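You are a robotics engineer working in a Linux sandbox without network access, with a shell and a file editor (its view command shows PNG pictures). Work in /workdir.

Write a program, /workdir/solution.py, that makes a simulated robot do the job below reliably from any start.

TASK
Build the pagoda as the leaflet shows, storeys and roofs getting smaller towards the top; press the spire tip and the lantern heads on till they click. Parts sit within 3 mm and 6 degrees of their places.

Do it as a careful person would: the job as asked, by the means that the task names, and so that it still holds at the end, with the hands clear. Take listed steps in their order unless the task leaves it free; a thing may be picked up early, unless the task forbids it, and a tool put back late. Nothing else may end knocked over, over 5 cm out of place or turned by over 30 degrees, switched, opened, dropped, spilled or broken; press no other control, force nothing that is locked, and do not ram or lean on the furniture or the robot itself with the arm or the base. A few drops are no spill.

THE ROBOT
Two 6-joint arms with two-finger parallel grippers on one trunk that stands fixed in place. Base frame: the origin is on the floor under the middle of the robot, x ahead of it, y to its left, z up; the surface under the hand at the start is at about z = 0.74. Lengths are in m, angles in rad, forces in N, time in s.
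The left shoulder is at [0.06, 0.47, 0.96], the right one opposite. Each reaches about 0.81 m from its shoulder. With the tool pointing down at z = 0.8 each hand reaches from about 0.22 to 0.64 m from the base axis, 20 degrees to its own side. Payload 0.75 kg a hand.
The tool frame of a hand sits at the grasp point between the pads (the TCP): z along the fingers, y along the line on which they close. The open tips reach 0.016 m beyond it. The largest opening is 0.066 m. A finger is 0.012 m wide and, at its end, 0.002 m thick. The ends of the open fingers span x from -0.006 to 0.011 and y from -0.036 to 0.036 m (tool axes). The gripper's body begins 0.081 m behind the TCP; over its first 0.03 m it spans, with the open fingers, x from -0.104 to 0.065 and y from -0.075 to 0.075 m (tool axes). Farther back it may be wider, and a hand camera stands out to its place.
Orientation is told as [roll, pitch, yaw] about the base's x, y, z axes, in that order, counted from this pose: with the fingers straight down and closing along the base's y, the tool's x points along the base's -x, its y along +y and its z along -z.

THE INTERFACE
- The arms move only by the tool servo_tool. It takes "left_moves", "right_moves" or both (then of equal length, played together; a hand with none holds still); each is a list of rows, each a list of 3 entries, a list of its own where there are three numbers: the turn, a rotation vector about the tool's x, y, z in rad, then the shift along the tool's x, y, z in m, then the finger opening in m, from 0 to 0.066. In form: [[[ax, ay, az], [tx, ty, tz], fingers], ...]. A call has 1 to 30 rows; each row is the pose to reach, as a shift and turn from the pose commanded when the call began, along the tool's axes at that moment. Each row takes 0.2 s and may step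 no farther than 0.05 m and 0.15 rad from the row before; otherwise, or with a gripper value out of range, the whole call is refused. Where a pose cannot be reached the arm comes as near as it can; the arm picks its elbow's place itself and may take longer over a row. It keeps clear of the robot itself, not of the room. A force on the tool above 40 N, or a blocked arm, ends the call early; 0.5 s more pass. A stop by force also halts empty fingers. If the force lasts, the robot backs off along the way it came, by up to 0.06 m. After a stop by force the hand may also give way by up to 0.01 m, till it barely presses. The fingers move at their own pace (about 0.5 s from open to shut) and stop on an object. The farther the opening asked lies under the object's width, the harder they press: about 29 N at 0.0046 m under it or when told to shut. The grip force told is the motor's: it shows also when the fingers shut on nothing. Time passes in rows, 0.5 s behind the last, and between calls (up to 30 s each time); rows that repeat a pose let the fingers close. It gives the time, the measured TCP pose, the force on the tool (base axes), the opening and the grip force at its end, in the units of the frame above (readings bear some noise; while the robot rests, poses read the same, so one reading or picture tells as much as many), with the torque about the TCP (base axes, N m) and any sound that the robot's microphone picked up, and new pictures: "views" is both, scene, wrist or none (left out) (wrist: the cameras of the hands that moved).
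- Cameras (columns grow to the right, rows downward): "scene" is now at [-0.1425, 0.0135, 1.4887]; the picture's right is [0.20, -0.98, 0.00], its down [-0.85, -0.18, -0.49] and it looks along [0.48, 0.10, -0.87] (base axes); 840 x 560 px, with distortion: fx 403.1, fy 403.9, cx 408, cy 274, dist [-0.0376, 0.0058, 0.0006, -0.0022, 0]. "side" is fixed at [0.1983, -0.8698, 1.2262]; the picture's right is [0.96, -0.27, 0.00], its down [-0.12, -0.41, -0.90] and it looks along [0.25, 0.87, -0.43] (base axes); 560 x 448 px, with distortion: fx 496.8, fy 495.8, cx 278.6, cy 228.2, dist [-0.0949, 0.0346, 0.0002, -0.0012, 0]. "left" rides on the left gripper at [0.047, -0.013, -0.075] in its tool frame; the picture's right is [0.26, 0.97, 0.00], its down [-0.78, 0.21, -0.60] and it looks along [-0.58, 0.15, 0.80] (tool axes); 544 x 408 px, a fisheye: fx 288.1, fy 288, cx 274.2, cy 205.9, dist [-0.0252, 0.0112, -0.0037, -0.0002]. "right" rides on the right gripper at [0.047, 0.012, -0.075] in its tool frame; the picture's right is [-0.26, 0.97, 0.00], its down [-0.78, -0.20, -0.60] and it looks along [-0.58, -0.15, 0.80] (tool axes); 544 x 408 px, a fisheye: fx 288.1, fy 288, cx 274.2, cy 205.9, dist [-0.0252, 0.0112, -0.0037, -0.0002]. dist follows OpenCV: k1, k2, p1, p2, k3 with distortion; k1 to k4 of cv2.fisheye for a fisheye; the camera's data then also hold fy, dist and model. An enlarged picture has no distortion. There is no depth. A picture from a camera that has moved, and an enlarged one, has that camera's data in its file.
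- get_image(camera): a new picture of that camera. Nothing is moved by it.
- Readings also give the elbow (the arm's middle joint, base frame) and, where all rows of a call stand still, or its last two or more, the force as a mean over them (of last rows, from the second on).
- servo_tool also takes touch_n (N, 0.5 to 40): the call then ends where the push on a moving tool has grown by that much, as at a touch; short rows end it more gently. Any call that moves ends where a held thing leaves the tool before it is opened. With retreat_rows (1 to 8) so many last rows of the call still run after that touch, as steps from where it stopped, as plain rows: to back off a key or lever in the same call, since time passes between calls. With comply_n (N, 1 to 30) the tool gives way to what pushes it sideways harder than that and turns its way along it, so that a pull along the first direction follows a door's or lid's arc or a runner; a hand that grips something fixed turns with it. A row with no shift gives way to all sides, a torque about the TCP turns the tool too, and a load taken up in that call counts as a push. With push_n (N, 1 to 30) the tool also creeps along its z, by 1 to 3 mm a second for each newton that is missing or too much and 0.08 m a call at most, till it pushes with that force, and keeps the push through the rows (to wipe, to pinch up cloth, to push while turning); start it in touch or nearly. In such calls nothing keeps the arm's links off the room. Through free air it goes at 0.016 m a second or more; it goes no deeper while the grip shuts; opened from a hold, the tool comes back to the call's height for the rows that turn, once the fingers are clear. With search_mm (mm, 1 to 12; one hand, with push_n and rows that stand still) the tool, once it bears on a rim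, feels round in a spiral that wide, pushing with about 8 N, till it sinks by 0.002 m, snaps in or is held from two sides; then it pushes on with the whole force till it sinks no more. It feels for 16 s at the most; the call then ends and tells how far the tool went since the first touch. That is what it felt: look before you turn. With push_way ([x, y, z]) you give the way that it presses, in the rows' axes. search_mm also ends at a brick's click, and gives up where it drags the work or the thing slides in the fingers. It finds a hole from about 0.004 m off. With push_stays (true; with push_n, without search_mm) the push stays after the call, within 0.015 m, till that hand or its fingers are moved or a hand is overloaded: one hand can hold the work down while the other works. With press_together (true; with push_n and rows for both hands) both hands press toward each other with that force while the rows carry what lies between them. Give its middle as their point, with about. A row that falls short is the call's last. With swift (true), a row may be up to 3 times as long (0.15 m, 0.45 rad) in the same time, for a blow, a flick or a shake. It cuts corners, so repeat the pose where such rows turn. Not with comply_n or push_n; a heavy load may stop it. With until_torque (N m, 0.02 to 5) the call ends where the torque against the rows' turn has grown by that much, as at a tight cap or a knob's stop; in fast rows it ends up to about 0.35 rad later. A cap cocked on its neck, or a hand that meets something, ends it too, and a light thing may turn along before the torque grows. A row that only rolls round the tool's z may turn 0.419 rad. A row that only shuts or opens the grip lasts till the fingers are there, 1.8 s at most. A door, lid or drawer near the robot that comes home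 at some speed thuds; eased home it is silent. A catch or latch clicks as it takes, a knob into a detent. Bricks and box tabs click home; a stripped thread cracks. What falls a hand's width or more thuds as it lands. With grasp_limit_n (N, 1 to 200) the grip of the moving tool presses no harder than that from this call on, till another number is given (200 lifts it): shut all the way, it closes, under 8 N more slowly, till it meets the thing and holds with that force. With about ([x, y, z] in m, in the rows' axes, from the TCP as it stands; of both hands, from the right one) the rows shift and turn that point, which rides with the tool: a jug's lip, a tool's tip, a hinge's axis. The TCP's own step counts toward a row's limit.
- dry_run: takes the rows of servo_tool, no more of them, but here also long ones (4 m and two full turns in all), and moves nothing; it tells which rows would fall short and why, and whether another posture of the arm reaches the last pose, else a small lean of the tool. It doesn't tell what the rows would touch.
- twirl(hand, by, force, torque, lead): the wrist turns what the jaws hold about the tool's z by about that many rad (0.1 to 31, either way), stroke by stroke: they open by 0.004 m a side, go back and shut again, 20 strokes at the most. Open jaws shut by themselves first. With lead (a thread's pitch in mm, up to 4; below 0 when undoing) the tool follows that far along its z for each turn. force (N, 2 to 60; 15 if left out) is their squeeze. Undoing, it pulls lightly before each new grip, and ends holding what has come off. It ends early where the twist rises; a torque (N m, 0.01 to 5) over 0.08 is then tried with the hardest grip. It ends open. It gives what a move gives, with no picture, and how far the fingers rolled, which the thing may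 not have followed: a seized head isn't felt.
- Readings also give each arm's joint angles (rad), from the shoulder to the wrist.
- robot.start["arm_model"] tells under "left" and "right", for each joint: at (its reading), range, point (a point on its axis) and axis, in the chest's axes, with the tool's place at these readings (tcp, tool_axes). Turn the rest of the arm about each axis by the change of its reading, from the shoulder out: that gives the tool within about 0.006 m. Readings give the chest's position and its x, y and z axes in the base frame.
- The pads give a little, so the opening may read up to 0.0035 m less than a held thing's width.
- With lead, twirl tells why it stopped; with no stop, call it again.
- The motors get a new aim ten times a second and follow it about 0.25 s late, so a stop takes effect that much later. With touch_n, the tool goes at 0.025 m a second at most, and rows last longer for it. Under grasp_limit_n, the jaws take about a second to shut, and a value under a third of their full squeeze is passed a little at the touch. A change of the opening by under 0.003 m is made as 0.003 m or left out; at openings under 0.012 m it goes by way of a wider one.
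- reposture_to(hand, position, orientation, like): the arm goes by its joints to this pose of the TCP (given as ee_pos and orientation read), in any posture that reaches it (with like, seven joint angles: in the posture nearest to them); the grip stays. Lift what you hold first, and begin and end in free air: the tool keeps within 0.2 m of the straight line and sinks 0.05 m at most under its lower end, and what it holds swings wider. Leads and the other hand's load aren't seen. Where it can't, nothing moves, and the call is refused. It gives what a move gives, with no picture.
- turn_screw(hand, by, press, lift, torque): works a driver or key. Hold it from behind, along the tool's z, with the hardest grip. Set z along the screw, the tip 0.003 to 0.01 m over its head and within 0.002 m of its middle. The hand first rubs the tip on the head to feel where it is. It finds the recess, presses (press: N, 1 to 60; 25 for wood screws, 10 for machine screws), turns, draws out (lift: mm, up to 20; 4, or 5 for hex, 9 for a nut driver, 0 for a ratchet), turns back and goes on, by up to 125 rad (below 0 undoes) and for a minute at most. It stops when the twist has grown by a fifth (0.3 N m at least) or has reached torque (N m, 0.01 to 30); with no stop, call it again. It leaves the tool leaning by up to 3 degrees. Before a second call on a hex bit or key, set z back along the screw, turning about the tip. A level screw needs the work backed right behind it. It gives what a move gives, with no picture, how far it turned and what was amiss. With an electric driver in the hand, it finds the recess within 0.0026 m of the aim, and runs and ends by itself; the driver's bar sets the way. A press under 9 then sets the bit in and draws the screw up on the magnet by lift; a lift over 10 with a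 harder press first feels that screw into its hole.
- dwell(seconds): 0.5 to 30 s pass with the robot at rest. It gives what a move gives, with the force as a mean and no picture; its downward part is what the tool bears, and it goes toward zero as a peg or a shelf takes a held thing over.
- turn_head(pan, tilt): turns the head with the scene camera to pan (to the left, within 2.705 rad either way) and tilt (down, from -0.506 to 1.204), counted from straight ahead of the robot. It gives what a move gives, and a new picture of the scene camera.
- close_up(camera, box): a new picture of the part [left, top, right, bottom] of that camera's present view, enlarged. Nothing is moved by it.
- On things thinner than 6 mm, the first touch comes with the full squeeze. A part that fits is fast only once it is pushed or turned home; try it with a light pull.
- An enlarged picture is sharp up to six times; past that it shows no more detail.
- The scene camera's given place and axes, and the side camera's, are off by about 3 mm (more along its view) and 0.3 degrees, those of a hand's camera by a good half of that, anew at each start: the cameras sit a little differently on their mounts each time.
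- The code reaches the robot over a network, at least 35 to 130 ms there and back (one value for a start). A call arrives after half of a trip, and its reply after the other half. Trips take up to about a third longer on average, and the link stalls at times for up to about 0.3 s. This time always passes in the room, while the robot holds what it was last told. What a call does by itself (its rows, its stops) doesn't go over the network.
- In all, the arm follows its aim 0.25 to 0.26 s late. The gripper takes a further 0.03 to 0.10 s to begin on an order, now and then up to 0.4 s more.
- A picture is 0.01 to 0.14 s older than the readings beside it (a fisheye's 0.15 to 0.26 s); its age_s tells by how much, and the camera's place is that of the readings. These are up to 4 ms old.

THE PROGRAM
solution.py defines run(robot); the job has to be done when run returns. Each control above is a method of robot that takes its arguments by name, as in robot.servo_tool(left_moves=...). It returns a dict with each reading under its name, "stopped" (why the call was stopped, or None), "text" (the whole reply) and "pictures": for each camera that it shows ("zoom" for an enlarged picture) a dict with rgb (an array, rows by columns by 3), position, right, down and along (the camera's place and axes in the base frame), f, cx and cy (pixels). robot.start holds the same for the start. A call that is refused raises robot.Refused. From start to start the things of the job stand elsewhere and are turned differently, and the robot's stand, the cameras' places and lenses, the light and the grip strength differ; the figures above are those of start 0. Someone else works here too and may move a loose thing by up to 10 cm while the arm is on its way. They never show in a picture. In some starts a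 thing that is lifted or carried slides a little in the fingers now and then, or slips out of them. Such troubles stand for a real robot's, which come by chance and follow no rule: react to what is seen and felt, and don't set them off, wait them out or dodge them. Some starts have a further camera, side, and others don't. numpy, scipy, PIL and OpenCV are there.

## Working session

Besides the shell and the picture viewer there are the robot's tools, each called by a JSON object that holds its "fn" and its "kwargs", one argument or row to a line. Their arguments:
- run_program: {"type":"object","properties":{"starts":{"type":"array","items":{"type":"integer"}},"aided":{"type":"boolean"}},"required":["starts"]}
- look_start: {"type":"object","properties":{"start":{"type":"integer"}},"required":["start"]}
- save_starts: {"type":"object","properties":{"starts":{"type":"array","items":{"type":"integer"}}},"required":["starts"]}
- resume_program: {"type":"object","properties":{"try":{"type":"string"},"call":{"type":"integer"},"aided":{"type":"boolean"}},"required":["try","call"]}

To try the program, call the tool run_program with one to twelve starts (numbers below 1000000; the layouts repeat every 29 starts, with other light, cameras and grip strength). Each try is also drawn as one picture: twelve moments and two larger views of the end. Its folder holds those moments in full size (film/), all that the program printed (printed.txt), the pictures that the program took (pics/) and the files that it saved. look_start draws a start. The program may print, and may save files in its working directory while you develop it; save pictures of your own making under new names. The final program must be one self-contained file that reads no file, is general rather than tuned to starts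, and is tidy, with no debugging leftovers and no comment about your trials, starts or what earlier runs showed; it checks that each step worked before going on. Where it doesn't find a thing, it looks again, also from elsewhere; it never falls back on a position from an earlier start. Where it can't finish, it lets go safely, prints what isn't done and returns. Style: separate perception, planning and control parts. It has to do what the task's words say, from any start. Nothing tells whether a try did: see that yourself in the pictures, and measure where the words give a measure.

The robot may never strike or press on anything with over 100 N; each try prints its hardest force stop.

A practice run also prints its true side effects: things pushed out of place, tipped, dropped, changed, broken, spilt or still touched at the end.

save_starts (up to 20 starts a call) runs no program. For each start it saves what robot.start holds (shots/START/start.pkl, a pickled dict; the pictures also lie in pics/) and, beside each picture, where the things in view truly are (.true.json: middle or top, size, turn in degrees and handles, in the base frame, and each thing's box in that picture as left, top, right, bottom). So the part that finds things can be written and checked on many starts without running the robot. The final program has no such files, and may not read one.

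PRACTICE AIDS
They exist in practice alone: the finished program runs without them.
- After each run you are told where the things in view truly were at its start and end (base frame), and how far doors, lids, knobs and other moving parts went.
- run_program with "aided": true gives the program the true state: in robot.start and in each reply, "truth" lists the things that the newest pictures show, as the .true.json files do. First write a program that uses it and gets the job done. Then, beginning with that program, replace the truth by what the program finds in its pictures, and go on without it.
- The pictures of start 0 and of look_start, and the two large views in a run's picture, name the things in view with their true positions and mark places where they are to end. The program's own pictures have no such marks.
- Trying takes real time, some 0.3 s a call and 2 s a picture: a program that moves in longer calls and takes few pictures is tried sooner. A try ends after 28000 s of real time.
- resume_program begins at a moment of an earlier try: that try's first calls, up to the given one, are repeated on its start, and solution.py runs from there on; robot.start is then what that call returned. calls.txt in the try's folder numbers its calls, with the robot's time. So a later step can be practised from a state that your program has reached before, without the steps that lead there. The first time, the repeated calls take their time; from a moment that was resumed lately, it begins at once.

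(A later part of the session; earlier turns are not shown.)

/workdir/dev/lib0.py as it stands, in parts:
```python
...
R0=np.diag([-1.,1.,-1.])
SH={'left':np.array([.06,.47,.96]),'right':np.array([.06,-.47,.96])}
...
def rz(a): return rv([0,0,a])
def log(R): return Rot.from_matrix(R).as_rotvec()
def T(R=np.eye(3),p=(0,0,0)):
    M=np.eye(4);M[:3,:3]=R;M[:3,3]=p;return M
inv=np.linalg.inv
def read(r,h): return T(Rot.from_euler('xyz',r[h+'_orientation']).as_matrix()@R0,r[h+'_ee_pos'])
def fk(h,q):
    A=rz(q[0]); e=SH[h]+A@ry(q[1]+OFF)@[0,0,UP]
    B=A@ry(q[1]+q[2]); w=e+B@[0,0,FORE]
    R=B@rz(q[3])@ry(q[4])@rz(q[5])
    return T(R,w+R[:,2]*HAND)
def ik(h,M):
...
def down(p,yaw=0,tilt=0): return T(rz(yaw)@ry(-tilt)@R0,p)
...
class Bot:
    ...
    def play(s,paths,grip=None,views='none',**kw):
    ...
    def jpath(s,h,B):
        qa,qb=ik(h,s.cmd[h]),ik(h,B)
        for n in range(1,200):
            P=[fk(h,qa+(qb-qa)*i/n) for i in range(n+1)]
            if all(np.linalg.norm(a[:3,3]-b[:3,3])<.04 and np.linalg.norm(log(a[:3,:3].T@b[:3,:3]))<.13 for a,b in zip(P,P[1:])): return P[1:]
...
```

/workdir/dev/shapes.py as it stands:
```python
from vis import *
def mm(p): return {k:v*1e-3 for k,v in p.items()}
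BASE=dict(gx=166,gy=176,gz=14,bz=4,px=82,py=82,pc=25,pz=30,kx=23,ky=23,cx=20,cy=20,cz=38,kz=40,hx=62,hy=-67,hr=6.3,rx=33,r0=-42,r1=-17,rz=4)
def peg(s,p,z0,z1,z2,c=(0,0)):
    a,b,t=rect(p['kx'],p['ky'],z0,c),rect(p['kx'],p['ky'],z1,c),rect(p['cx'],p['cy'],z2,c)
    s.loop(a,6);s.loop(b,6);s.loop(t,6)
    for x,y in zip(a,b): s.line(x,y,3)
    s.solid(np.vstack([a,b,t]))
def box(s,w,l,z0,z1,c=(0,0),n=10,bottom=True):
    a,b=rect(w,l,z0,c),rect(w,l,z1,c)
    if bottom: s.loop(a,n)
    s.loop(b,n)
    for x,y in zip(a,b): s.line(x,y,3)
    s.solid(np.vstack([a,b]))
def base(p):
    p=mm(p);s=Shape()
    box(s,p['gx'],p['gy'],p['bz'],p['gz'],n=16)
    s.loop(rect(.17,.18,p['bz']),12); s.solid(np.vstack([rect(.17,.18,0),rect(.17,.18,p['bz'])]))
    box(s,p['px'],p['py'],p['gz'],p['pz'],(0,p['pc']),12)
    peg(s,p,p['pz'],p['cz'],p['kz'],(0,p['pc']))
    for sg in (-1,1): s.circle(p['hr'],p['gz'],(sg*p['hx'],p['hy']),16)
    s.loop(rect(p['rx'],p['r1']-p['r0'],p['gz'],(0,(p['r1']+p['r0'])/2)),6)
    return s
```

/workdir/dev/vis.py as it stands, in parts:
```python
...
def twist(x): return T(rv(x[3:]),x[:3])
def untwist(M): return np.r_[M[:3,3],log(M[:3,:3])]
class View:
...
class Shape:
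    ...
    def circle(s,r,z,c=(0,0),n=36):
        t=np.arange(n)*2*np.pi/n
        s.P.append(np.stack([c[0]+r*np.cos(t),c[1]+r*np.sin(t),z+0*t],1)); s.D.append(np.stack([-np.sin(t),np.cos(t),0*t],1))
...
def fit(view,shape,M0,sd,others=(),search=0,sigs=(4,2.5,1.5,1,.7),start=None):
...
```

View /workdir/pics/m.png

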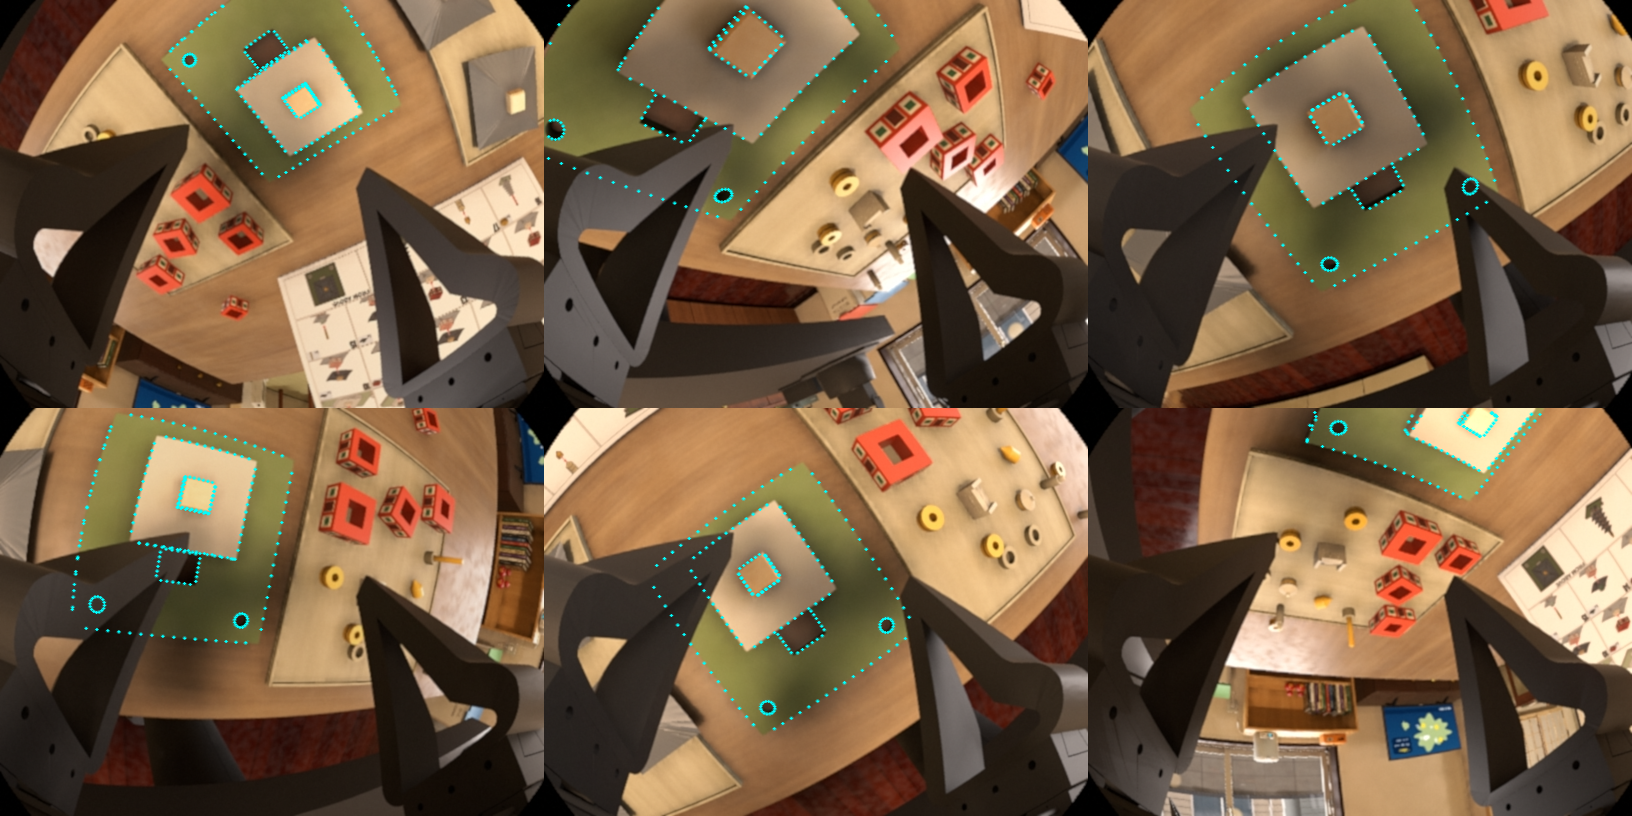

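```bash
cd /workdir/dev; cat > a2.py <<'E'
from shapes import *
from scipy.optimize import least_squares
np.set_printoptions(precision=2,suppress=True,linewidth=170)
D=pickle.load(open('a1.pkl','rb'))
for run in ('006_start2','006_start10'):
    d=[x for x in D if x[0]==run and x[1]]
    Q=[];TR=[];RD=[]
    for _,r,B,V,M in d:
        Vt=B@T(p=[0,0,-.004])@inv(M)@V
        Tr=read(r,'left'); X=inv(Tr)@V; Tt=Vt@inv(X)
        Q.append(ik('left',Tr));TR.append(Tt);RD.append(Tr)
    if run=='006_start2':
      for q,Tt,Tr in list(zip(Q,TR,RD))[:26:2]: print(q,(Tt[:3,3]-Tr[:3,3])*1e3,np.degrees(log(Tt[:3,:3]@Tr[:3,:3].T)),np.degrees(ik('left',Tt)-q))
    def grav(q):
        pts=lambda q:(lambda M:np.array([M[2,3]-M[2,2]*.1]))(fk('left',q))
        return np.array([(pts(q+e*1e-4)-pts(q))[0]/1e-4 for e in np.eye(6)])
    G=np.array([grav(q) for q in Q])
    for mode in (0,1):
        def res(x):
            out=[]
            for q,g,Tt in zip(Q,G,TR):
                P=twist(x[:6])@fk('left',q+x[6:12]+mode*x[18:24]*g)@twist(x[12:18])
                e=untwist(inv(P)@Tt); out.append(e*[1e3,1e3,1e3,100,100,100])
            return np.r_[np.ravel(out),x[:6]*100,x[6:12]*3,x[12:18]*100,x[18:]*1]
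        s=least_squares(res,np.zeros(24),loss='soft_l1',f_scale=.3)
        E=res(s.x)[:-24].reshape(-1,6)
        print(run,mode,'base',s.x[:6]*1e3,'off',np.degrees(s.x[6:12]),'tool',s.x[12:18]*1e3,'g',s.x[18:]); print(' med abs',np.median(abs(E[:25]),0),np.median(abs(E[25:]),0))
    print(E[::3].T)
E
python3 a2.py
```

```text
[-0.8   0.57  1.1  -0.01  1.47 -0.  ] [-2.69 -1.32 -1.75] [-1.42 -0.5  -3.05] [-0.06 -1.24  2.47 -0.66 -2.54  3.1 ]
[-0.78  0.52  1.53 -0.01  0.85  3.04] [ 0.43  0.53 -1.7 ] [-0.97 -0.72 -2.56] [ 0.44 -0.42  1.34 -1.3  -2.05  3.76]
[-0.79  0.52  1.51  0.03  0.84  3.04] [-0.37  0.59 -1.52] [-0.97 -0.61 -2.62] [ 0.43 -0.56  1.52 -1.46 -2.13  3.83]
[-0.84  0.41  1.73 -0.03  0.53  1.49] [-2.73  1.28  1.83] [-0.25 -2.09 -3.01] [-0.08 -1.11  2.01 -0.4  -2.43  3.62]
[-0.94  0.29  1.87  0.52  0.47  1.68] [-4.35 -1.24  2.21] [ 0.19 -0.27 -1.63] [-0.32 -0.65  0.56 -0.66 -0.38  1.86]
[-0.9   0.25  1.95  0.49  0.44  0.12] [-2.61 -1.18  0.03] [ 0.98 -0.38 -2.39] [-0.17 -0.16  0.17 -0.89 -0.12  3.23]
[-0.83  0.39  1.72  0.13  0.59  3.05] [-0.37  0.22 -0.38] [-0.3  -1.22 -2.56] [ 0.23 -0.48  1.27 -0.75 -2.07  3.31]
[-1.05  0.36  1.72  0.47  0.58  1.81] [-0.34  0.08 -1.38] [ 0.57 -1.   -3.49] [ 0.35 -0.3   1.   -0.58 -1.88  4.08]
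[-1.01  0.17  1.91  0.64  0.61 -0.36] [-3.3  -3.39 -2.02] [ 1.21 -1.36 -3.7 ] [-0.49 -0.05  0.86  1.36 -1.55  2.16]
[-0.91  0.3   1.77  0.15  0.71  0.24] [-3.18 -3.64  0.17] [ 0.36 -1.52 -3.22] [-0.74 -0.27  0.67  0.89 -1.27  2.03]
[-1.18  0.28  1.78  0.73  0.85 -0.29] [-5.78 -4.01 -5.29] [ 0.59  0.42 -2.5 ] [-0.52  0.25  0.53 -0.36 -1.27  1.75]
[-0.91  0.48  1.64  0.06  0.51  1.77] [-1.89 -1.2  -4.41] [ 0.61 -2.7  -2.17] [-0.78  0.05  1.44  3.67 -2.61 -0.9 ]
[-0.98  0.51  1.69  0.69  0.54  0.67] [-4.78 -1.56 -2.55] [ 0.3  -0.07 -2.07] [-0.28 -0.19  0.93  0.11 -1.24  1.31]
006_start2 0 base [ -9.75 -12.02   0.87  -5.88   3.56   1.3 ] off [ 1.   -0.36  0.81 -0.39 -1.4   4.15] tool [-0.39 -1.72 -0.1  -4.92  1.25  0.05] g [0. 0. 0. 0. 0. 0.]
 med abs [0.84 0.8  0.78 0.31 0.5  1.19] [0.14 0.1  0.13 0.08 0.07 0.08]
006_start2 1 base [-10.77  -7.46   3.58  -3.28   1.88   1.32] off [ 1.09  0.63 -2.14 -0.62 -1.68  4.37] tool [-0.17 -1.5   1.   -5.78  1.66  0.06] g [ 0.    0.01 -0.14 -0.05 -0.07  0.  ]
 med abs [0.84 0.4  0.78 0.36 0.45 1.14] [0.13 0.18 0.12 0.09 0.08 0.09]
[[ 2.07  0.03 -0.37  0.21  0.72 -1.39 -1.65  0.58 -0.86 -0.1   0.03 -0.19  0.1  -0.59  0.09  0.56  0.75  0.01  0.02]
 [ 0.06 -0.31  0.29 -1.42  0.18  0.4  -0.09 -0.65 -0.17  0.01  0.27  0.25  0.03 -0.01 -0.02  1.24 -0.26 -0.21 -0.26]
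 [-0.95 -0.13 -3.36  0.22 -0.46  0.01 -1.34 -2.12 -0.22  0.03  0.15 -0.04 -0.02 -0.28 -0.14 -0.25  0.69  0.08  0.16]
 [ 0.32 -0.36 -0.33 -2.03  0.   -0.16 -0.28 -0.29  0.48  0.06 -0.04  0.02  0.07 -0.09  0.09 -0.23  0.27  0.09  0.14]
 [-0.4   0.04 -0.7  -0.39  0.57 -0.96 -0.1  -1.43 -0.21  0.16  0.07  0.04  0.07 -0.04  0.01 -0.04  0.1   0.09  0.29]
 [-0.12 -0.54  1.1   1.26 -0.39  1.26  1.14 -2.14 -1.71  0.16  0.02  0.06 -0.05  0.22  0.09 -0.06 -0.01 -0.06  0.1 ]]
006_start10 0 base [ 0.06 -0.54 -0.54 -2.28  8.2  -0.05] off [ 0.15 -0.4   0.14 -1.03  1.64 -3.89] tool [-3.42  0.36  0.05  0.58  1.93 -0.05] g [0. 0. 0. 0. 0. 0.]
 med abs [0.83 0.62 0.78 0.32 0.38 0.88] [0.36 0.16 0.13 0.08 0.14 0.11]
006_start10 1 base [ 0.36 -0.4   1.45 -3.45  6.36 -0.19] off [ 0.2   0.51 -0.62 -1.1   1.57 -3.79] tool [-3.32  0.41  0.88  0.19  1.98 -0.05] g [ 0.    0.02 -0.03 -0.03 -0.03  0.  ]
 med abs [1.02 0.58 0.68 0.29 0.24 0.94] [0.36 0.16 0.12 0.08 0.12 0.12]
[[ 2.97  0.07 -0.97  0.39  0.09 -1.14 -1.87 -1.64  0.04  0.36  1.29  0.32 -0.74 -1.    0.41  0.84 -0.19 -0.46 -0.35]
 [ 7.36  0.29  0.21  0.41  0.12  1.97 -0.58 -1.34 -0.09 -0.13 -0.26 -0.08 -0.06 -0.31  0.07  0.44 -0.33  0.01  0.04]
 [-1.87 -0.17 -4.04  0.22 -0.38 -0.65 -1.92  0.88  0.35 -0.11 -0.08  0.03 -0.16  0.12  0.13  0.75 -0.01 -0.09  0.1 ]
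 [-0.16 -0.38 -0.11 -0.4   0.08 -0.13 -0.39  2.11  0.29 -0.09  0.02  0.1  -0.07 -0.03  0.    0.29 -0.21  0.21 -0.01]
 [-0.66 -0.02 -1.16  0.22  0.81 -0.44  1.79  0.2  -0.07 -0.16 -0.18 -0.16  0.32  0.02 -0.12  0.25 -0.01  0.21  0.11]
 [-1.79 -0.58  1.77  1.28 -0.84  1.16 -1.12 -0.39  1.17 -0.08 -0.42 -0.06  0.35  0.29 -0.15 -0.05  0.06  0.31  0.09]]
```

```bash
cd /workdir/dev; cat > a3.py <<'E'
exec(open('a2.py').read().split("    if run==")[0]+"""
    Q=np.array(Q)
    S=np.vstack([np.zeros(6),np.tanh(np.diff(Q,axis=0)/.01)])
    def grav(q):
        pts=lambda q:(lambda M:np.array([M[2,3]-M[2,2]*.1]))(fk('left',q))
        return np.array([(pts(q+e*1e-4)-pts(q))[0]/1e-4 for e in np.eye(6)])
    G=np.array([grav(q) for q in Q])
    I=[i for i in range(1,25) if i not in(3,4)]
    def res(x):
        out=[]
        for i in I:
            P=twist(x[:6])@fk('left',Q[i]+x[6:12]+x[18:24]*G[i]+x[24:30]*S[i])@twist(x[12:18])
            out.append(untwist(inv(P)@TR[i])*[1e3,1e3,1e3,100,100,100])
        return np.r_[np.ravel(out),x[:6]*200,x[6:12]*3,x[12:18]*200,x[18:]*3]
    s=least_squares(res,np.zeros(30),loss='soft_l1',f_scale=.3)
    E=res(s.x)[:-30].reshape(-1,6)
    print(run,'base',s.x[:6]*1e3,'off',np.degrees(s.x[6:12]),'tool',s.x[12:18]*1e3,'g',s.x[18:24],'play',np.degrees(s.x[24:])); print(' med abs',np.median(abs(E),0))
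    for i in range(25,len(Q)): print(np.degrees(Q[i]-Q[25]),(RD[i][:3,3]-RD[25][:3,3])*1e3,((TR[i]-RD[i])-(TR[25]-RD[25]))[:3,3]*1e3,np.degrees(log(TR[i][:3,:3]@RD[i][:3,:3].T))) if run=='006_start10' else 0
""")
E
python3 a3.py
```

```text
006_start2 base [-6.14 -0.6   1.52  0.17 -1.29  0.73] off [ 0.69  0.66 -3.09 -0.7  -1.81  3.8 ] tool [-0.33 -1.68  1.65 -4.49 -0.68  0.01] g [-0.    0.01 -0.18 -0.08 -0.12  0.  ] play [-0.12 -0.09 -0.1  -0.42 -0.12 -0.65]
 med abs [0.58 0.62 0.85 0.29 0.35 0.78]
006_start10 base [-0.11 -0.43 -0.16 -2.    8.4   0.03] off [ 0.18 -1.14 -1.71 -1.03  1.54 -3.98] tool [-3.51  0.17 -0.56  1.    2.49 -0.01] g [-0.   -0.04 -0.12 -0.09  0.02 -0.  ] play [-0.07 -0.13 -0.1  -0.28 -0.19 -0.64]
 med abs [0.56 0.63 1.02 0.22 0.38 0.51]
[0. 0. 0. 0. 0. 0.] [0. 0. 0.] [0. 0. 0.] [-2.25  1.82  5.95]
[-0.06 -0.01  0.04  0.11 -0.1   0.32] [-0.4 -0.5  0. ] [ 1.17  0.73 -0.78] [-1.33  1.13  5.06]
[-0.06 -0.01  0.04  0.11 -0.1   0.32] [-0.4 -0.5  0. ] [ 0.85  0.91 -0.73] [-1.55  1.17  5.05]
[-0.12  0.21  0.   -0.27  0.15  0.59] [-1.2  0.3 -1.9] [ 1.45  0.23 -0.05] [-1.56  1.17  4.99]
[-0.21  0.36 -0.15 -0.56  0.25  0.9 ] [-1.7 -0.4 -2.5] [ 0.82  0.9  -0.85] [-1.42  1.12  4.99]
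[-0.3   0.71 -0.88 -0.97  0.63  1.38] [-0.5 -3.  -1.9] [ 0.96  1.8  -0.72] [-1.61  1.24  5.22]
[-0.29  0.68 -0.83 -0.95  0.55  1.46] [-0.6 -3.  -1.9] [ 0.72  0.82 -0.96] [-1.51  1.06  5.02]
[-0.29  0.68 -0.83 -0.95  0.55  1.46] [-0.6 -3.  -1.9] [ 0.72  0.71 -0.99] [-1.46  1.05  5.04]
[-0.25  0.69 -0.9  -0.92  0.44  1.64] [-0.2 -3.5 -1.6] [ 0.81  0.84 -0.85] [-1.47  1.26  5.07]
[-0.28  0.7  -0.7  -0.67  0.33  1.31] [-0.7 -3.  -2.4] [ 1.06  0.42 -0.96] [-1.45  1.14  5.01]
[-0.29  0.72 -0.04 -0.23 -0.03  0.98] [-2.6 -0.6 -5.5] [ 1.61 -0.4   0.12] [-1.36  1.12  5.08]
[-0.2   0.69  0.21  0.03 -0.21  0.74] [-2.6  0.5 -6.2] [ 0.43 -0.18 -0.74] [-1.17  0.98  5.02]
[-0.17  0.68  0.28  0.   -0.24  0.77] [-2.7  0.9 -6.5] [ 1.05  0.38 -0.63] [-1.32  1.13  5.06]
[ 0.06  0.69  0.21 -0.29 -0.27  1.19] [-1.6  1.7 -6.5] [ 0.65  0.68 -1.17] [-1.39  1.03  5.07]
[ 0.46  0.49  0.19 -0.71 -0.23  2.03] [ 0.3  3.6 -5.4] [ 0.18 -0.34 -1.24] [-1.29  1.09  4.96]
[ 0.75  0.5   0.26 -0.81 -0.19  2.45] [ 1.6  5.6 -5.9] [-0.08 -0.39 -0.89] [-1.35  1.12  4.92]
[ 0.81  0.4   0.3  -0.96 -0.34  2.69] [ 1.6  5.5 -5.5] [ 0.83  0.71 -0.96] [-1.4   1.1   5.12]
[ 0.81  0.4   0.3  -0.96 -0.34  2.69] [ 1.6  5.5 -5.5] [ 0.94  0.81 -0.89] [-1.47  1.17  5.13]
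[ 0.79  0.47  0.13 -0.96 -0.1   2.42] [ 2.1  5.4 -5.2] [ 0.74  0.84 -0.9 ] [-1.46  1.16  5.12]
[ 0.57  0.44  0.22 -0.56 -0.23  1.78] [ 1.1  4.2 -5. ] [ 1.6   1.37 -1.14] [-1.28  1.14  5.13]
[ 0.06  0.43  0.24  0.08 -0.2   0.58] [-0.9  1.6 -4.4] [ 1.89  1.03 -1.06] [-1.25  1.22  5.22]
[-0.11  0.43  0.18 -0.16 -0.07  0.93] [-1.9  0.9 -4.3] [ 1.2   0.92 -0.82] [-1.38  1.06  5.17]
[-0.11  0.43  0.18 -0.16 -0.07  0.93] [-1.9  0.9 -4.3] [ 0.76  0.31 -0.91] [-1.29  1.15  5.04]
[-0.11  0.43  0.2  -0.12 -0.02  0.79] [-1.9  1.2 -4.4] [ 0.5   0.43 -0.97] [-1.44  1.01  5.04]
[-0.29  0.35  0.26 -0.35  0.3   0.61] [-3.2  1.6 -4.3] [ 0.99  0.38 -1.26] [-1.34  1.01  4.96]
[-0.56 -0.09  0.33 -0.79  0.67  0.9 ] [-5.   1.4 -1.9] [ 0.64  0.06 -1.91] [-1.14  1.05  5.06]
[-0.54 -0.11  0.37 -0.77  0.58  1.  ] [-5.   1.4 -1.9] [ 0.55  0.06 -0.79] [-1.15  1.18  5.02]
[-0.54 -0.11  0.37 -0.77  0.58  1.  ] [-5.   1.4 -1.9] [ 0.4  -0.13 -1.  ] [-1.07  1.04  5.06]
[-0.53 -0.09  0.34 -0.79  0.59  1.02] [-4.9  1.3 -1.9] [ 0.24 -0.23 -1.19] [-1.    0.94  5.02]
[-0.58 -0.1   0.39 -0.34  0.36  0.82] [-4.8  0.4 -1.6] [ 0.77  0.15 -0.9 ] [-1.33  1.1   5.07]
[-0.28 -0.11  0.39  0.03 -0.21  0.83] [-2.9 -0.1 -1.1] [ 0.87  0.52 -0.54] [-1.55  1.38  5.08]
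```

```bash
cd /workdir; cat > dev/e4.py <<'E'
def run(robot):
    b=Bot(robot); rec=[]
    t=[t for t in robot.start['truth'] if t['name']=='pagoda base'][0]
    c=np.array(t['centre'])
    h='left'; az=np.arctan2(*(c-SH[h])[1::-1])
    M0=down(c+[-.02*np.cos(az),-.02*np.sin(az),.085],az,0.15)
    b.play({h:b.jpath(h,M0)})
    M=M0.copy(); M[2,3]+=.01
    r=robot.reposture_to(hand=h,position=M[:3,3].tolist(),orientation=Rot.from_matrix(M[:3,:3]@R0).as_euler('xyz').tolist())
    print(r['text'])
    b.cmd[h]=M
    q0=ik(h,M0)
    def go(q,tag,v):
        r=b.play({h:[fk(h,q)]},views='wrist' if v else 'none')
        rec.append((tag,q.copy(),r))
    go(q0,'0',1)
    for j,st in enumerate([.002,.002,.003,.005,.005,.01]):
        for k in [-4,-8,-8,-7,-6,-5,-4,-3,-2,-1,0,1,2,3,4,5,6,7,8,8,7,6,5,4,3,2,1,0,-1,-2,-3,-4,0]:
            q=q0.copy();q[j]+=k*st
            go(q,j,k%2==0)
    for i in range(4):
        rec.append(('dwell',q,robot.dwell(seconds=2)))
    pickle.dump((t,rec),open('rec.pkl','wb'))
E
cat dev/lib0.py dev/e4.py > solution.py
```

```text
(no output)
```

{"fn": "run_program", "kwargs": {
  "starts": [2,17],
  "aided": true
}}

```text
start 2: the program ran to its end; ended at 177 s after 205 calls; force stops 0; side effects: none; picture: runs/008_start2/film.png
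truly, at the start (base frame, m): pagoda base middle [0.417, 0.104, 0.76], turned -88.0 degrees; stone stairs middle [0.4, -0.108, 0.761], turned 5.0 degrees; first storey middle [0.55, -0.22, 0.758], turned -90.0 degrees; first roof middle [0.555, 0.327, 0.762], turned -99.0 degrees; second storey middle [0.475, -0.05, 0.758], turned -90.0 degrees; second roof middle [0.407, 0.286, 0.762], turned 95.0 degrees; third storey middle [0.509, -0.132, 0.758], turned 72.0 degrees; third roof middle [0.592, 0.471, 0.762], turned -157.0 degrees; fourth storey middle [0.55, -0.05, 0.758], turned -90.0 degrees; fourth roof middle [0.343, 0.458, 0.762], turned -90.0 degrees; fifth storey middle [0.689, -0.179, 0.752], turned 113.0 degrees; fifth roof middle [0.436, 0.497, 0.765], turned 90.0 degrees; spire middle [0.475, -0.225, 0.777], turned -90.0 degrees; spire ring middle [0.351, -0.1, 0.752], turned 120.0 degrees; spire ring middle [0.407, -0.049, 0.752], turned 92.0 degrees; spire ring middle [0.374, -0.298, 0.746], turned -72.0 degrees
truly, at the end (base frame, m): pagoda base middle [0.417, 0.104, 0.76], turned -88.0 degrees; stone stairs middle [0.4, -0.108, 0.761], turned 5.0 degrees; first storey middle [0.55, -0.22, 0.758], turned -90.0 degrees; first roof middle [0.555, 0.327, 0.762], turned -99.0 degrees; second storey middle [0.475, -0.05, 0.758], turned -90.0 degrees; second roof middle [0.407, 0.286, 0.762], turned 95.0 degrees; third storey middle [0.509, -0.132, 0.758], turned 72.0 degrees; third roof middle [0.592, 0.471, 0.762], turned -157.0 degrees; fourth storey middle [0.55, -0.05, 0.758], turned -90.0 degrees; fourth roof middle [0.343, 0.458, 0.762], turned -90.0 degrees; fifth storey middle [0.689, -0.179, 0.752], turned 113.0 degrees; fifth roof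 middle [0.436, 0.497, 0.765], turned 90.0 degrees; spire middle [0.475, -0.225, 0.777], turned -90.0 degrees; spire ring middle [0.351, -0.1, 0.752], turned 120.0 degrees; spire ring middle [0.407, -0.049, 0.752], turned 92.0 degrees; spire ring middle [0.374, -0.298, 0.746], turned -72.0 degrees
time: 2.8
left_ee_pos: [0.4004, 0.1186, 0.8455]
left_orientation: [-0.004, -0.129, -0.799]
left_ft_force: [1.6, -1.7, -0.6]
left_moment: [-0.07, -0.02, 0.04]
left_grip_width: 0.0661
left_grip_force: 0.1
left_joint angles: [0.799, 0.524, 0.0, 1.557, 0.005, 0.932, -0.003]
left_elbow: [0.2009, 0.3249, 1.1901]
right_ee_pos: [0.4343, -0.3381, 1.0138]
right_orientation: [-0.005, 0.017, 0.0]
right_ft_force: [2.4, 0.5, 0.1]
right_moment: [0.04, 0.1, -0.01]
right_grip_width: 0.0661
right_grip_force: 0.1
right_joint angles: [0.339, 0.147, 0.0, 1.539, 0.002, 1.475, 0.337]
right_elbow: [0.1571, -0.4359, 1.248]
chest position: [0.0001, 0.0, 0.96]
chest axes: [[1.0, 0.0, 0.0], [0.0, 1.0, 0.0], [0.0, 0.0, 1.0]]
head pan, tilt: [0.251, 0.822]

start 17: the program ran to its end; ended at 186 s after 205 calls; force stops 0; side effects: none; picture: runs/008_start17/film.png
truly, at the start (base frame, m): pagoda base middle [0.374, 0.255, 0.76], turned -93.0 degrees; stone stairs middle [0.273, 0.081, 0.761], turned -83.0 degrees; first storey middle [0.511, -0.044, 0.758], turned -11.0 degrees; first roof middle [0.515, 0.446, 0.762], turned 0.0 degrees; second storey middle [0.425, 0.1, 0.758], turned -90.0 degrees; second roof middle [0.321, 0.44, 0.762], turned -100.0 degrees; third storey middle [0.425, 0.015, 0.758], turned -90.0 degrees; third roof middle [0.519, 0.59, 0.762], turned -94.0 degrees; fourth storey middle [0.498, 0.042, 0.758], turned -103.0 degrees; fourth roof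 middle [0.296, 0.623, 0.762], turned -73.0 degrees; fifth storey middle [0.618, -0.032, 0.752], turned -140.0 degrees; fifth roof middle [0.405, 0.599, 0.765], turned -94.0 degrees; spire middle [0.425, -0.075, 0.777], turned -90.0 degrees; spire ring middle [0.35, 0.1, 0.752], turned -90.0 degrees; spire ring middle [0.371, 0.045, 0.752], turned 96.0 degrees; spire ring middle [0.35, -0.01, 0.752], turned -90.0 degrees
truly, at the end (base frame, m): pagoda base middle [0.374, 0.255, 0.76], turned -93.0 degrees; stone stairs middle [0.273, 0.081, 0.761], turned -83.0 degrees; first storey middle [0.511, -0.044, 0.758], turned -11.0 degrees; first roof middle [0.515, 0.446, 0.762], turned 0.0 degrees; second storey middle [0.425, 0.1, 0.758], turned -90.0 degrees; second roof middle [0.321, 0.44, 0.762], turned -100.0 degrees; third storey middle [0.425, 0.015, 0.758], turned -90.0 degrees; third roof middle [0.519, 0.59, 0.762], turned -94.0 degrees; fourth storey middle [0.498, 0.042, 0.758], turned -103.0 degrees; fourth roof middle [0.296, 0.623, 0.762], turned -73.0 degrees; fifth storey middle [0.618, -0.032, 0.752], turned -140.0 degrees; fifth roof middle [0.405, 0.599, 0.765], turned -94.0 degrees; spire middle [0.425, -0.075, 0.777], turned -90.0 degrees; spire ring middle [0.35, 0.1, 0.752], turned -90.0 degrees; spire ring middle [0.371, 0.045, 0.752], turned 96.0 degrees; spire ring middle [0.35, -0.01, 0.752], turned -90.0 degrees
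time: 2.7
left_ee_pos: [0.3583, 0.2684, 0.8512]
left_orientation: [-0.001, -0.141, -0.594]
left_ft_force: [2.7, -0.6, 0.9]
left_moment: [-0.03, -0.1, 0.02]
left_grip_width: 0.0659
left_grip_force: 0.1
left_joint angles: [0.593, 0.159, 0.0, 2.131, 0.003, 0.71, -0.003]
left_elbow: [0.148, 0.4099, 1.247]
right_ee_pos: [0.3345, -0.111, 1.0075]
right_orientation: [-0.017, 0.014, 0.005]
right_ft_force: [-0.7, 0.0, -0.5]
right_moment: [-0.03, -0.05, 0.01]
right_grip_width: 0.0659
right_grip_force: 0.1
right_joint angles: [0.918, 0.344, 0.0, 1.278, 0.002, 1.543, 0.911]
right_elbow: [0.1561, -0.3452, 1.222]
chest position: [0.0001, -0.0, 0.96]
chest axes: [[1.0, 0.0, 0.0], [0.0, 1.0, 0.0], [0.0, 0.0, 1.0]]
head pan, tilt: [0.199, 1.114]
```

```bash
cd /workdir/dev; python3 -c "import matplotlib; print(matplotlib.__version__)"; cat > a4.py <<'E'
from shapes import *
import glob
BASE.update(px=84,py=84,kx=23.7,ky=23.7,hy=-68,hr=6.2,r0=-43,r1=-18,cx=21,cy=21)
sh=base(BASE)
W=300
im=np.full((4*W,6*W,3),255,np.uint8)
for ri,run in enumerate(sorted(glob.glob('../runs/008_*'))):
    t,rec=pickle.load(open(run+'/rec.pkl','rb'))
    B=T(rz(np.radians(t['yaw'])),t['centre'][:2]+[.74]); M=None; rows=[]
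    for tag,q,r in rec:
        Tr=read(r,'left'); qm=ik('left',Tr); qt=None
        if r['pictures'].get('left') is not None:
            v=View(r['pictures']['left'])
            M,H,ql=fit(v,sh,B,[.005,.005,.005,.08,.08,.08],search=30,sigs=(8,6,4,2.5,1.5,1,.7))
            qt=ik('left',B@inv(M)@Tr)
        rows.append((tag,q,qm,qt))
    pickle.dump(rows,open(f'a4_{ri}.pkl','wb'))
    for j,st in enumerate([.002,.002,.003,.005,.005,.01]):
        R=[x for x in rows if x[0]==j]; q0=rows[0][1][j]
        def plot(row,xy,col):
            p=(np.array(xy)*[1,-1]/st*W/22+[W*j+W/2,W*row+W/2]).astype(np.int32)
            cv2.polylines(im,[p],False,col,1,cv2.LINE_AA)
            for x in p: cv2.circle(im,tuple(map(int,x)),2,col,-1)
        for row in (2*ri,2*ri+1):
            cv2.rectangle(im,(W*j,W*row),(W*j+W,W*row+W),(0,0,0)); plot(row,[[-8*st,-8*st],[8*st,8*st]],(200,200,200))
        plot(2*ri,[[x[1][j]-q0,x[2][j]-q0] for x in R],(255,0,0))
        a=np.array([[x[2][j]-q0,x[3][j]-q0] for x in R if x[3] is not None]); a[:,1]-=(a[:,1]-a[:,0]).mean()
        plot(2*ri+1,a*1.3,(0,0,255))
    print([ (x[2]-x[1]).round(4).tolist() for x in rows[-5:]])
cv2.imwrite('../pics/m.png',im)
E
python3 a4.py; head -30 ../runs/008_start2/printed.txt | grep -v ^right
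```

```text
[[-0.0008, 0.0168, 0.0074, 0.0019, -0.0052, -0.0106], [-0.0008, 0.0168, 0.0074, 0.0019, -0.0052, -0.0106], [-0.0008, 0.0168, 0.0074, 0.0019, -0.0052, -0.0106], [-0.0008, 0.0168, 0.0074, 0.0019, -0.0052, -0.0106], [-0.0008, 0.0168, 0.0074, 0.0019, -0.0052, -0.0106]]
[[-0.0007, 0.0212, 0.0108, 0.0037, -0.001, -0.0098], [-0.0005, 0.0214, 0.0104, 0.0035, -0.0008, -0.0085], [-0.0005, 0.0214, 0.0104, 0.0035, -0.0008, -0.0085], [-0.0005, 0.0214, 0.0104, 0.0035, -0.0008, -0.0085], [-0.0005, 0.0214, 0.0104, 0.0035, -0.0008, -0.0085]]
time: 2.8
left_ee_pos: [0.4004, 0.1186, 0.8455]
left_orientation: [-0.004, -0.129, -0.799]
left_ft_force: [1.6, -1.7, -0.6]
left_moment: [-0.07, -0.02, 0.04]
left_grip_width: 0.0661
left_grip_force: 0.1
left_joint angles: [0.799, 0.524, 0.0, 1.557, 0.005, 0.932, -0.003]
left_elbow: [0.2009, 0.3249, 1.1901]
chest position: [0.0001, 0.0, 0.96]
chest axes: [[1.0, 0.0, 0.0], [0.0, 1.0, 0.0], [0.0, 0.0, 1.0]]
head pan, tilt: [0.251, 0.822]Traceback (most recent call last):
  File "<string>", line 1, in <module>
    import matplotlib; print(matplotlib.__version__)
    ^^^^^^^^^^^^^^^^^
ModuleNotFoundError: No module named 'matplotlib'
```

View /workdir/pics/m.png

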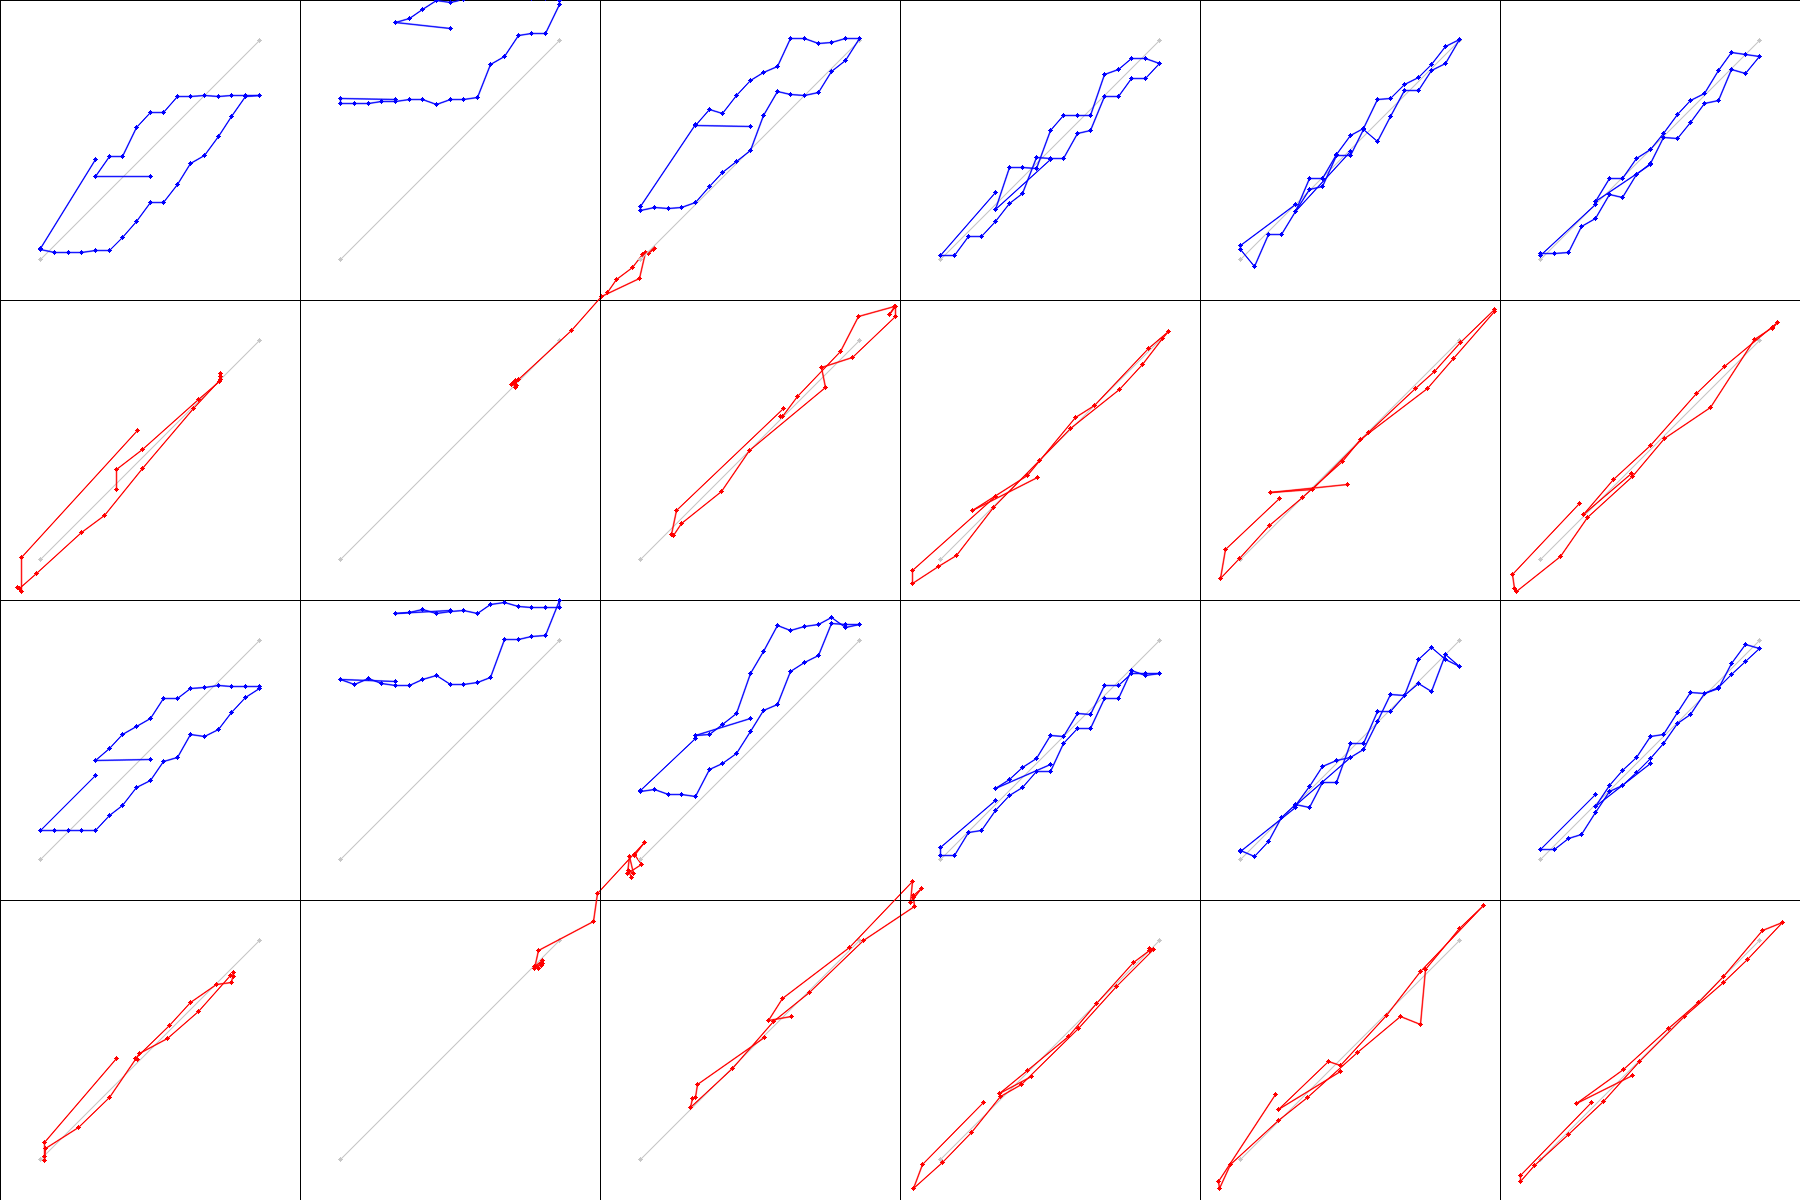

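```bash
cd /workdir/dev; python3 - <<'E'
from shapes import *
np.set_printoptions(precision=1,suppress=True,linewidth=170)
rows=pickle.load(open('a4_0.pkl','rb'))
t,rec=pickle.load(open('../runs/008_start17/rec.pkl','rb'))
q0=rows[0][1]
off=np.mean([x[3]-x[2] for x in rows if x[3] is not None],0)
for x,(_,_,r) in zip(rows,rec):
    if x[0] in (4,): print((x[1]-q0)[x[0]].round(3),(x[2]-q0)*1e3,np.array(r['left_joint angles'])[[0,1,3,4,5,6]]*1e3,'' if x[3] is None else (x[3]-q0-off)*1e3,r['time'])
E
```

```text
-0.02 [ -1.   17.9   4.9   3.8 -19.9  -5.4] [ 602.  188. 2147.   -3.  660.    3.] [ -0.4  18.4   4.6   2.3 -13.3  -3.2] 118.8
-0.04 [ -0.9  18.3   4.7  -2.2 -35.   -2.5] [ 602.  188. 2147.    2.  644.    2.] [ -0.4  18.    4.7   2.  -27.7  -3.4] 119.7
-0.04 [ -0.8  18.6   4.    0.6 -36.6  -2.6] [ 602.  188. 2147.   -2.  641.    2.] [ -0.8  18.9   3.2   0.3 -36.   -1.7] 120.5
-0.035 [ -1.2  18.1   5.6   3.6 -42.7  -3.5] [ 602.  188. 2147.   -2.  637.    2.]  121.4
-0.03 [ -1.   17.3   4.9   2.  -31.1  -3. ] [ 602.  188. 2147.   -2.  648.    2.] [ -1.1  17.5   4.2   2.  -30.3  -2.7] 122.2
-0.025 [ -1.   17.3   4.9   2.  -31.1  -3. ] [ 602.  188. 2147.   -2.  648.    2.]  123.1
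-0.02 [ -1.3  18.2   4.5   3.7 -22.7  -4.6] [ 602.  188. 2147.   -2.  656.    2.] [ -1.3  18.9   3.1   2.3 -20.9  -2.8] 123.9
-0.015 [ -1.6  17.1   6.4   3.7 -14.4  -4.8] [ 602.  188. 2147.   -2.  665.    2.]  124.8
-0.01 [ -1.6  16.9   6.5   3.7 -13.4  -4.9] [ 602.  188. 2147.   -2.  667.    2.] [ -1.6  18.    5.4   3.8 -13.2  -4.2] 125.7
-0.005 [-1.7 17.9  5.   3.6 -1.9 -4.9] [ 602.  188. 2147.   -2.  675.    2.]  126.5
0.0 [-1.6 17.5  5.5  3.6 -2.1 -4.8] [ 602.  188. 2147.   -2.  677.    2.] [-0.1 17.8  5.2  0.1 -2.8 -0.6] 127.4
0.005 [-1.  18.3  4.3  3.4  7.4 -4. ] [ 602.  188. 2147.   -2.  684.    2.]  128.4
0.01 [-1.1 17.5  5.5  3.5  3.  -4.2] [ 602.  188. 2147.   -2.  682.    2.] [ 0.2 18.3  5.   1.2  3.2 -0.9] 129.3
0.015 [-1.8 17.3  5.3  3.5 12.4 -4.9] [ 602.  188. 2147.   -2.  691.    2.]  130.1
0.02 [-1.4 17.9  4.4  3.4 21.7 -4.3] [ 602.  188. 2147.   -2.  700.    2.] [-1.8 18.   5.2  5.  17.7 -7. ] 131.0
0.025 [-1.4 17.9  4.4  3.4 21.7 -4.3] [ 602.  188. 2147.   -2.  700.    2.]  131.8
0.03 [-1.4 17.1  5.8  3.3 29.1 -4.3] [ 602.  188. 2147.   -2.  709.    2.] [-2.3 16.8  6.5  6.  26.2 -8.5] 132.7
0.035 [-1.5 17.8  4.6  3.4 31.7 -4.5] [ 602.  188. 2147.   -2.  709.    2.]  133.5
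0.04 [-1.4 18.   4.3  3.1 40.7 -3.1] [ 602.  188. 2147.   -2.  719.    2.] [-1.9 17.9  5.2  4.9 39.3 -6. ] 134.3
0.04 [-1.4 18.   4.3  3.1 40.7 -3.1] [ 602.  188. 2147.   -2.  719.    2.] [-1.7 17.6  5.6  4.5 39.9 -5.6] 135.2
0.035 [-1.2 17.3  5.6  3.1 38.1 -2.9] [ 602.  188. 2147.   -2.  717.    2.]  136.1
0.03 [-0.8 17.8  4.9 -4.6 31.2  3.3] [ 602.  188. 2147.    5.  710.   -3.] [-2.  16.9  6.4 -2.5 30.8 -0.9] 137.2
0.025 [-1.2 18.2  4.3  2.7 26.5  0.3] [ 602.  188. 2147.   -3.  703.    0.]  138.0
0.02 [-2.3 17.5  5.6  6.  23.9 -3.2] [ 602.  188. 2147.   -3.  703.    0.] [-3.1 18.6  5.8  7.4 22.6 -6.3] 138.8
0.015 [-1.  18.4  4.7 -3.2 18.9  3.1] [ 602.  188. 2147.    3.  696.   -3.]  139.7
0.01 [-1.1 17.8  5.6 -3.2 18.6  3. ] [ 602.  188. 2147.    3.  698.   -3.] [-1.4 18.   6.1 -2.9 17.6  1.6] 140.5
0.005 [-1.1 17.2  5.1 -3.5  7.8  4.2] [ 602.  188. 2147.    3.  684.   -3.]  141.4
0.0 [-1.  16.9  5.8 -3.5  5.4  4.3] [ 602.  188. 2147.    3.  684.   -3.] [-1.5 16.9  5.8 -2.3  5.3  2.5] 142.2
-0.005 [ 0.4 17.5  5.2  4.  -1.7  0.9] [ 602.  188. 2147.   -7.  677.    2.]  143.1
-0.01 [ -1.4  17.2   5.3   0.4 -10.5  -2.1] [ 602.  188. 2147.    0.  668.    0.] [ -0.7  16.3   6.7   1.1 -10.7  -1.4] 143.9
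-0.015 [ -1.5  17.6   4.8   0.4 -10.3  -2.2] [ 602.  188. 2147.    0.  668.    0.]  144.8
-0.02 [ -1.   17.    5.4   0.3 -22.4  -1.7] [ 602.  188. 2147.    0.  656.    0.] [ -1.   17.4   5.1  -0.  -11.7  -0.9] 145.7
0.0 [-1.3 18.2  4.4  0.1 -0.6 -0.8] [ 602.  188. 2147.    2.  677.    0.] [-1.6 17.4  6.4 -0.8 -9.4 -0.3] 146.6
```

```bash
cd /workdir; cat > dev/e5.py <<'E'
def run(robot):
    b=Bot(robot); rec=[]
    t=[t for t in robot.start['truth'] if t['name']=='pagoda base'][0]
    c=np.array(t['centre'])
    h='left'; az=np.arctan2(*(c-SH[h])[1::-1])
    M0=down(c+[-.02*np.cos(az),-.02*np.sin(az),.085],az,0.15)
    b.play({h:b.jpath(h,M0)})
    M=M0.copy(); M[2,3]+=.01
    r=robot.reposture_to(hand=h,position=M[:3,3].tolist(),orientation=Rot.from_matrix(M[:3,:3]@R0).as_euler('xyz').tolist())
    b.cmd[h]=M
    q0=ik(h,M0); rng=np.random.default_rng(1)
    def go(qs,tag,v):
        r=b.play({h:[fk(h,q) for q in qs]},views='wrist' if v else 'none')
        rec.append((tag,qs[-1].copy(),r))
    go([q0]*3,'0',1)
    for i in range(20):
        q=q0+[0,0,0,rng.uniform(-.01,.01),rng.uniform(-.01,.01),0]
        go([q]*3,'a',1)
    for i in range(20):
        q=q0+[0,0,0,rng.uniform(-.01,.01),rng.uniform(-.01,.01),0]
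        go([q+[0,0,0,0,0,.1]]+[q]*3,'b',0)
    for i in range(20):
        M=M0.copy();M[:3,3]+=rng.uniform(-.002,.002,3); q=ik(h,M)
        k=np.array([.02,-.04,-.03,.02,.04,.03])
        go([q+k,q+k,q+k*.5]+[q]*4,'c',1)
    for i in range(8):
        for z in [.02]+list(np.arange(0,-.0101,-.002)):
            M=M0.copy();M[2,3]+=z+i*.0003; q=ik(h,M)
            go([q]*3,'d',i<3)
    pickle.dump((t,rec),open('rec.pkl','wb'))
E
cat dev/lib0.py dev/e5.py > solution.py
```

```text
(no output)
```

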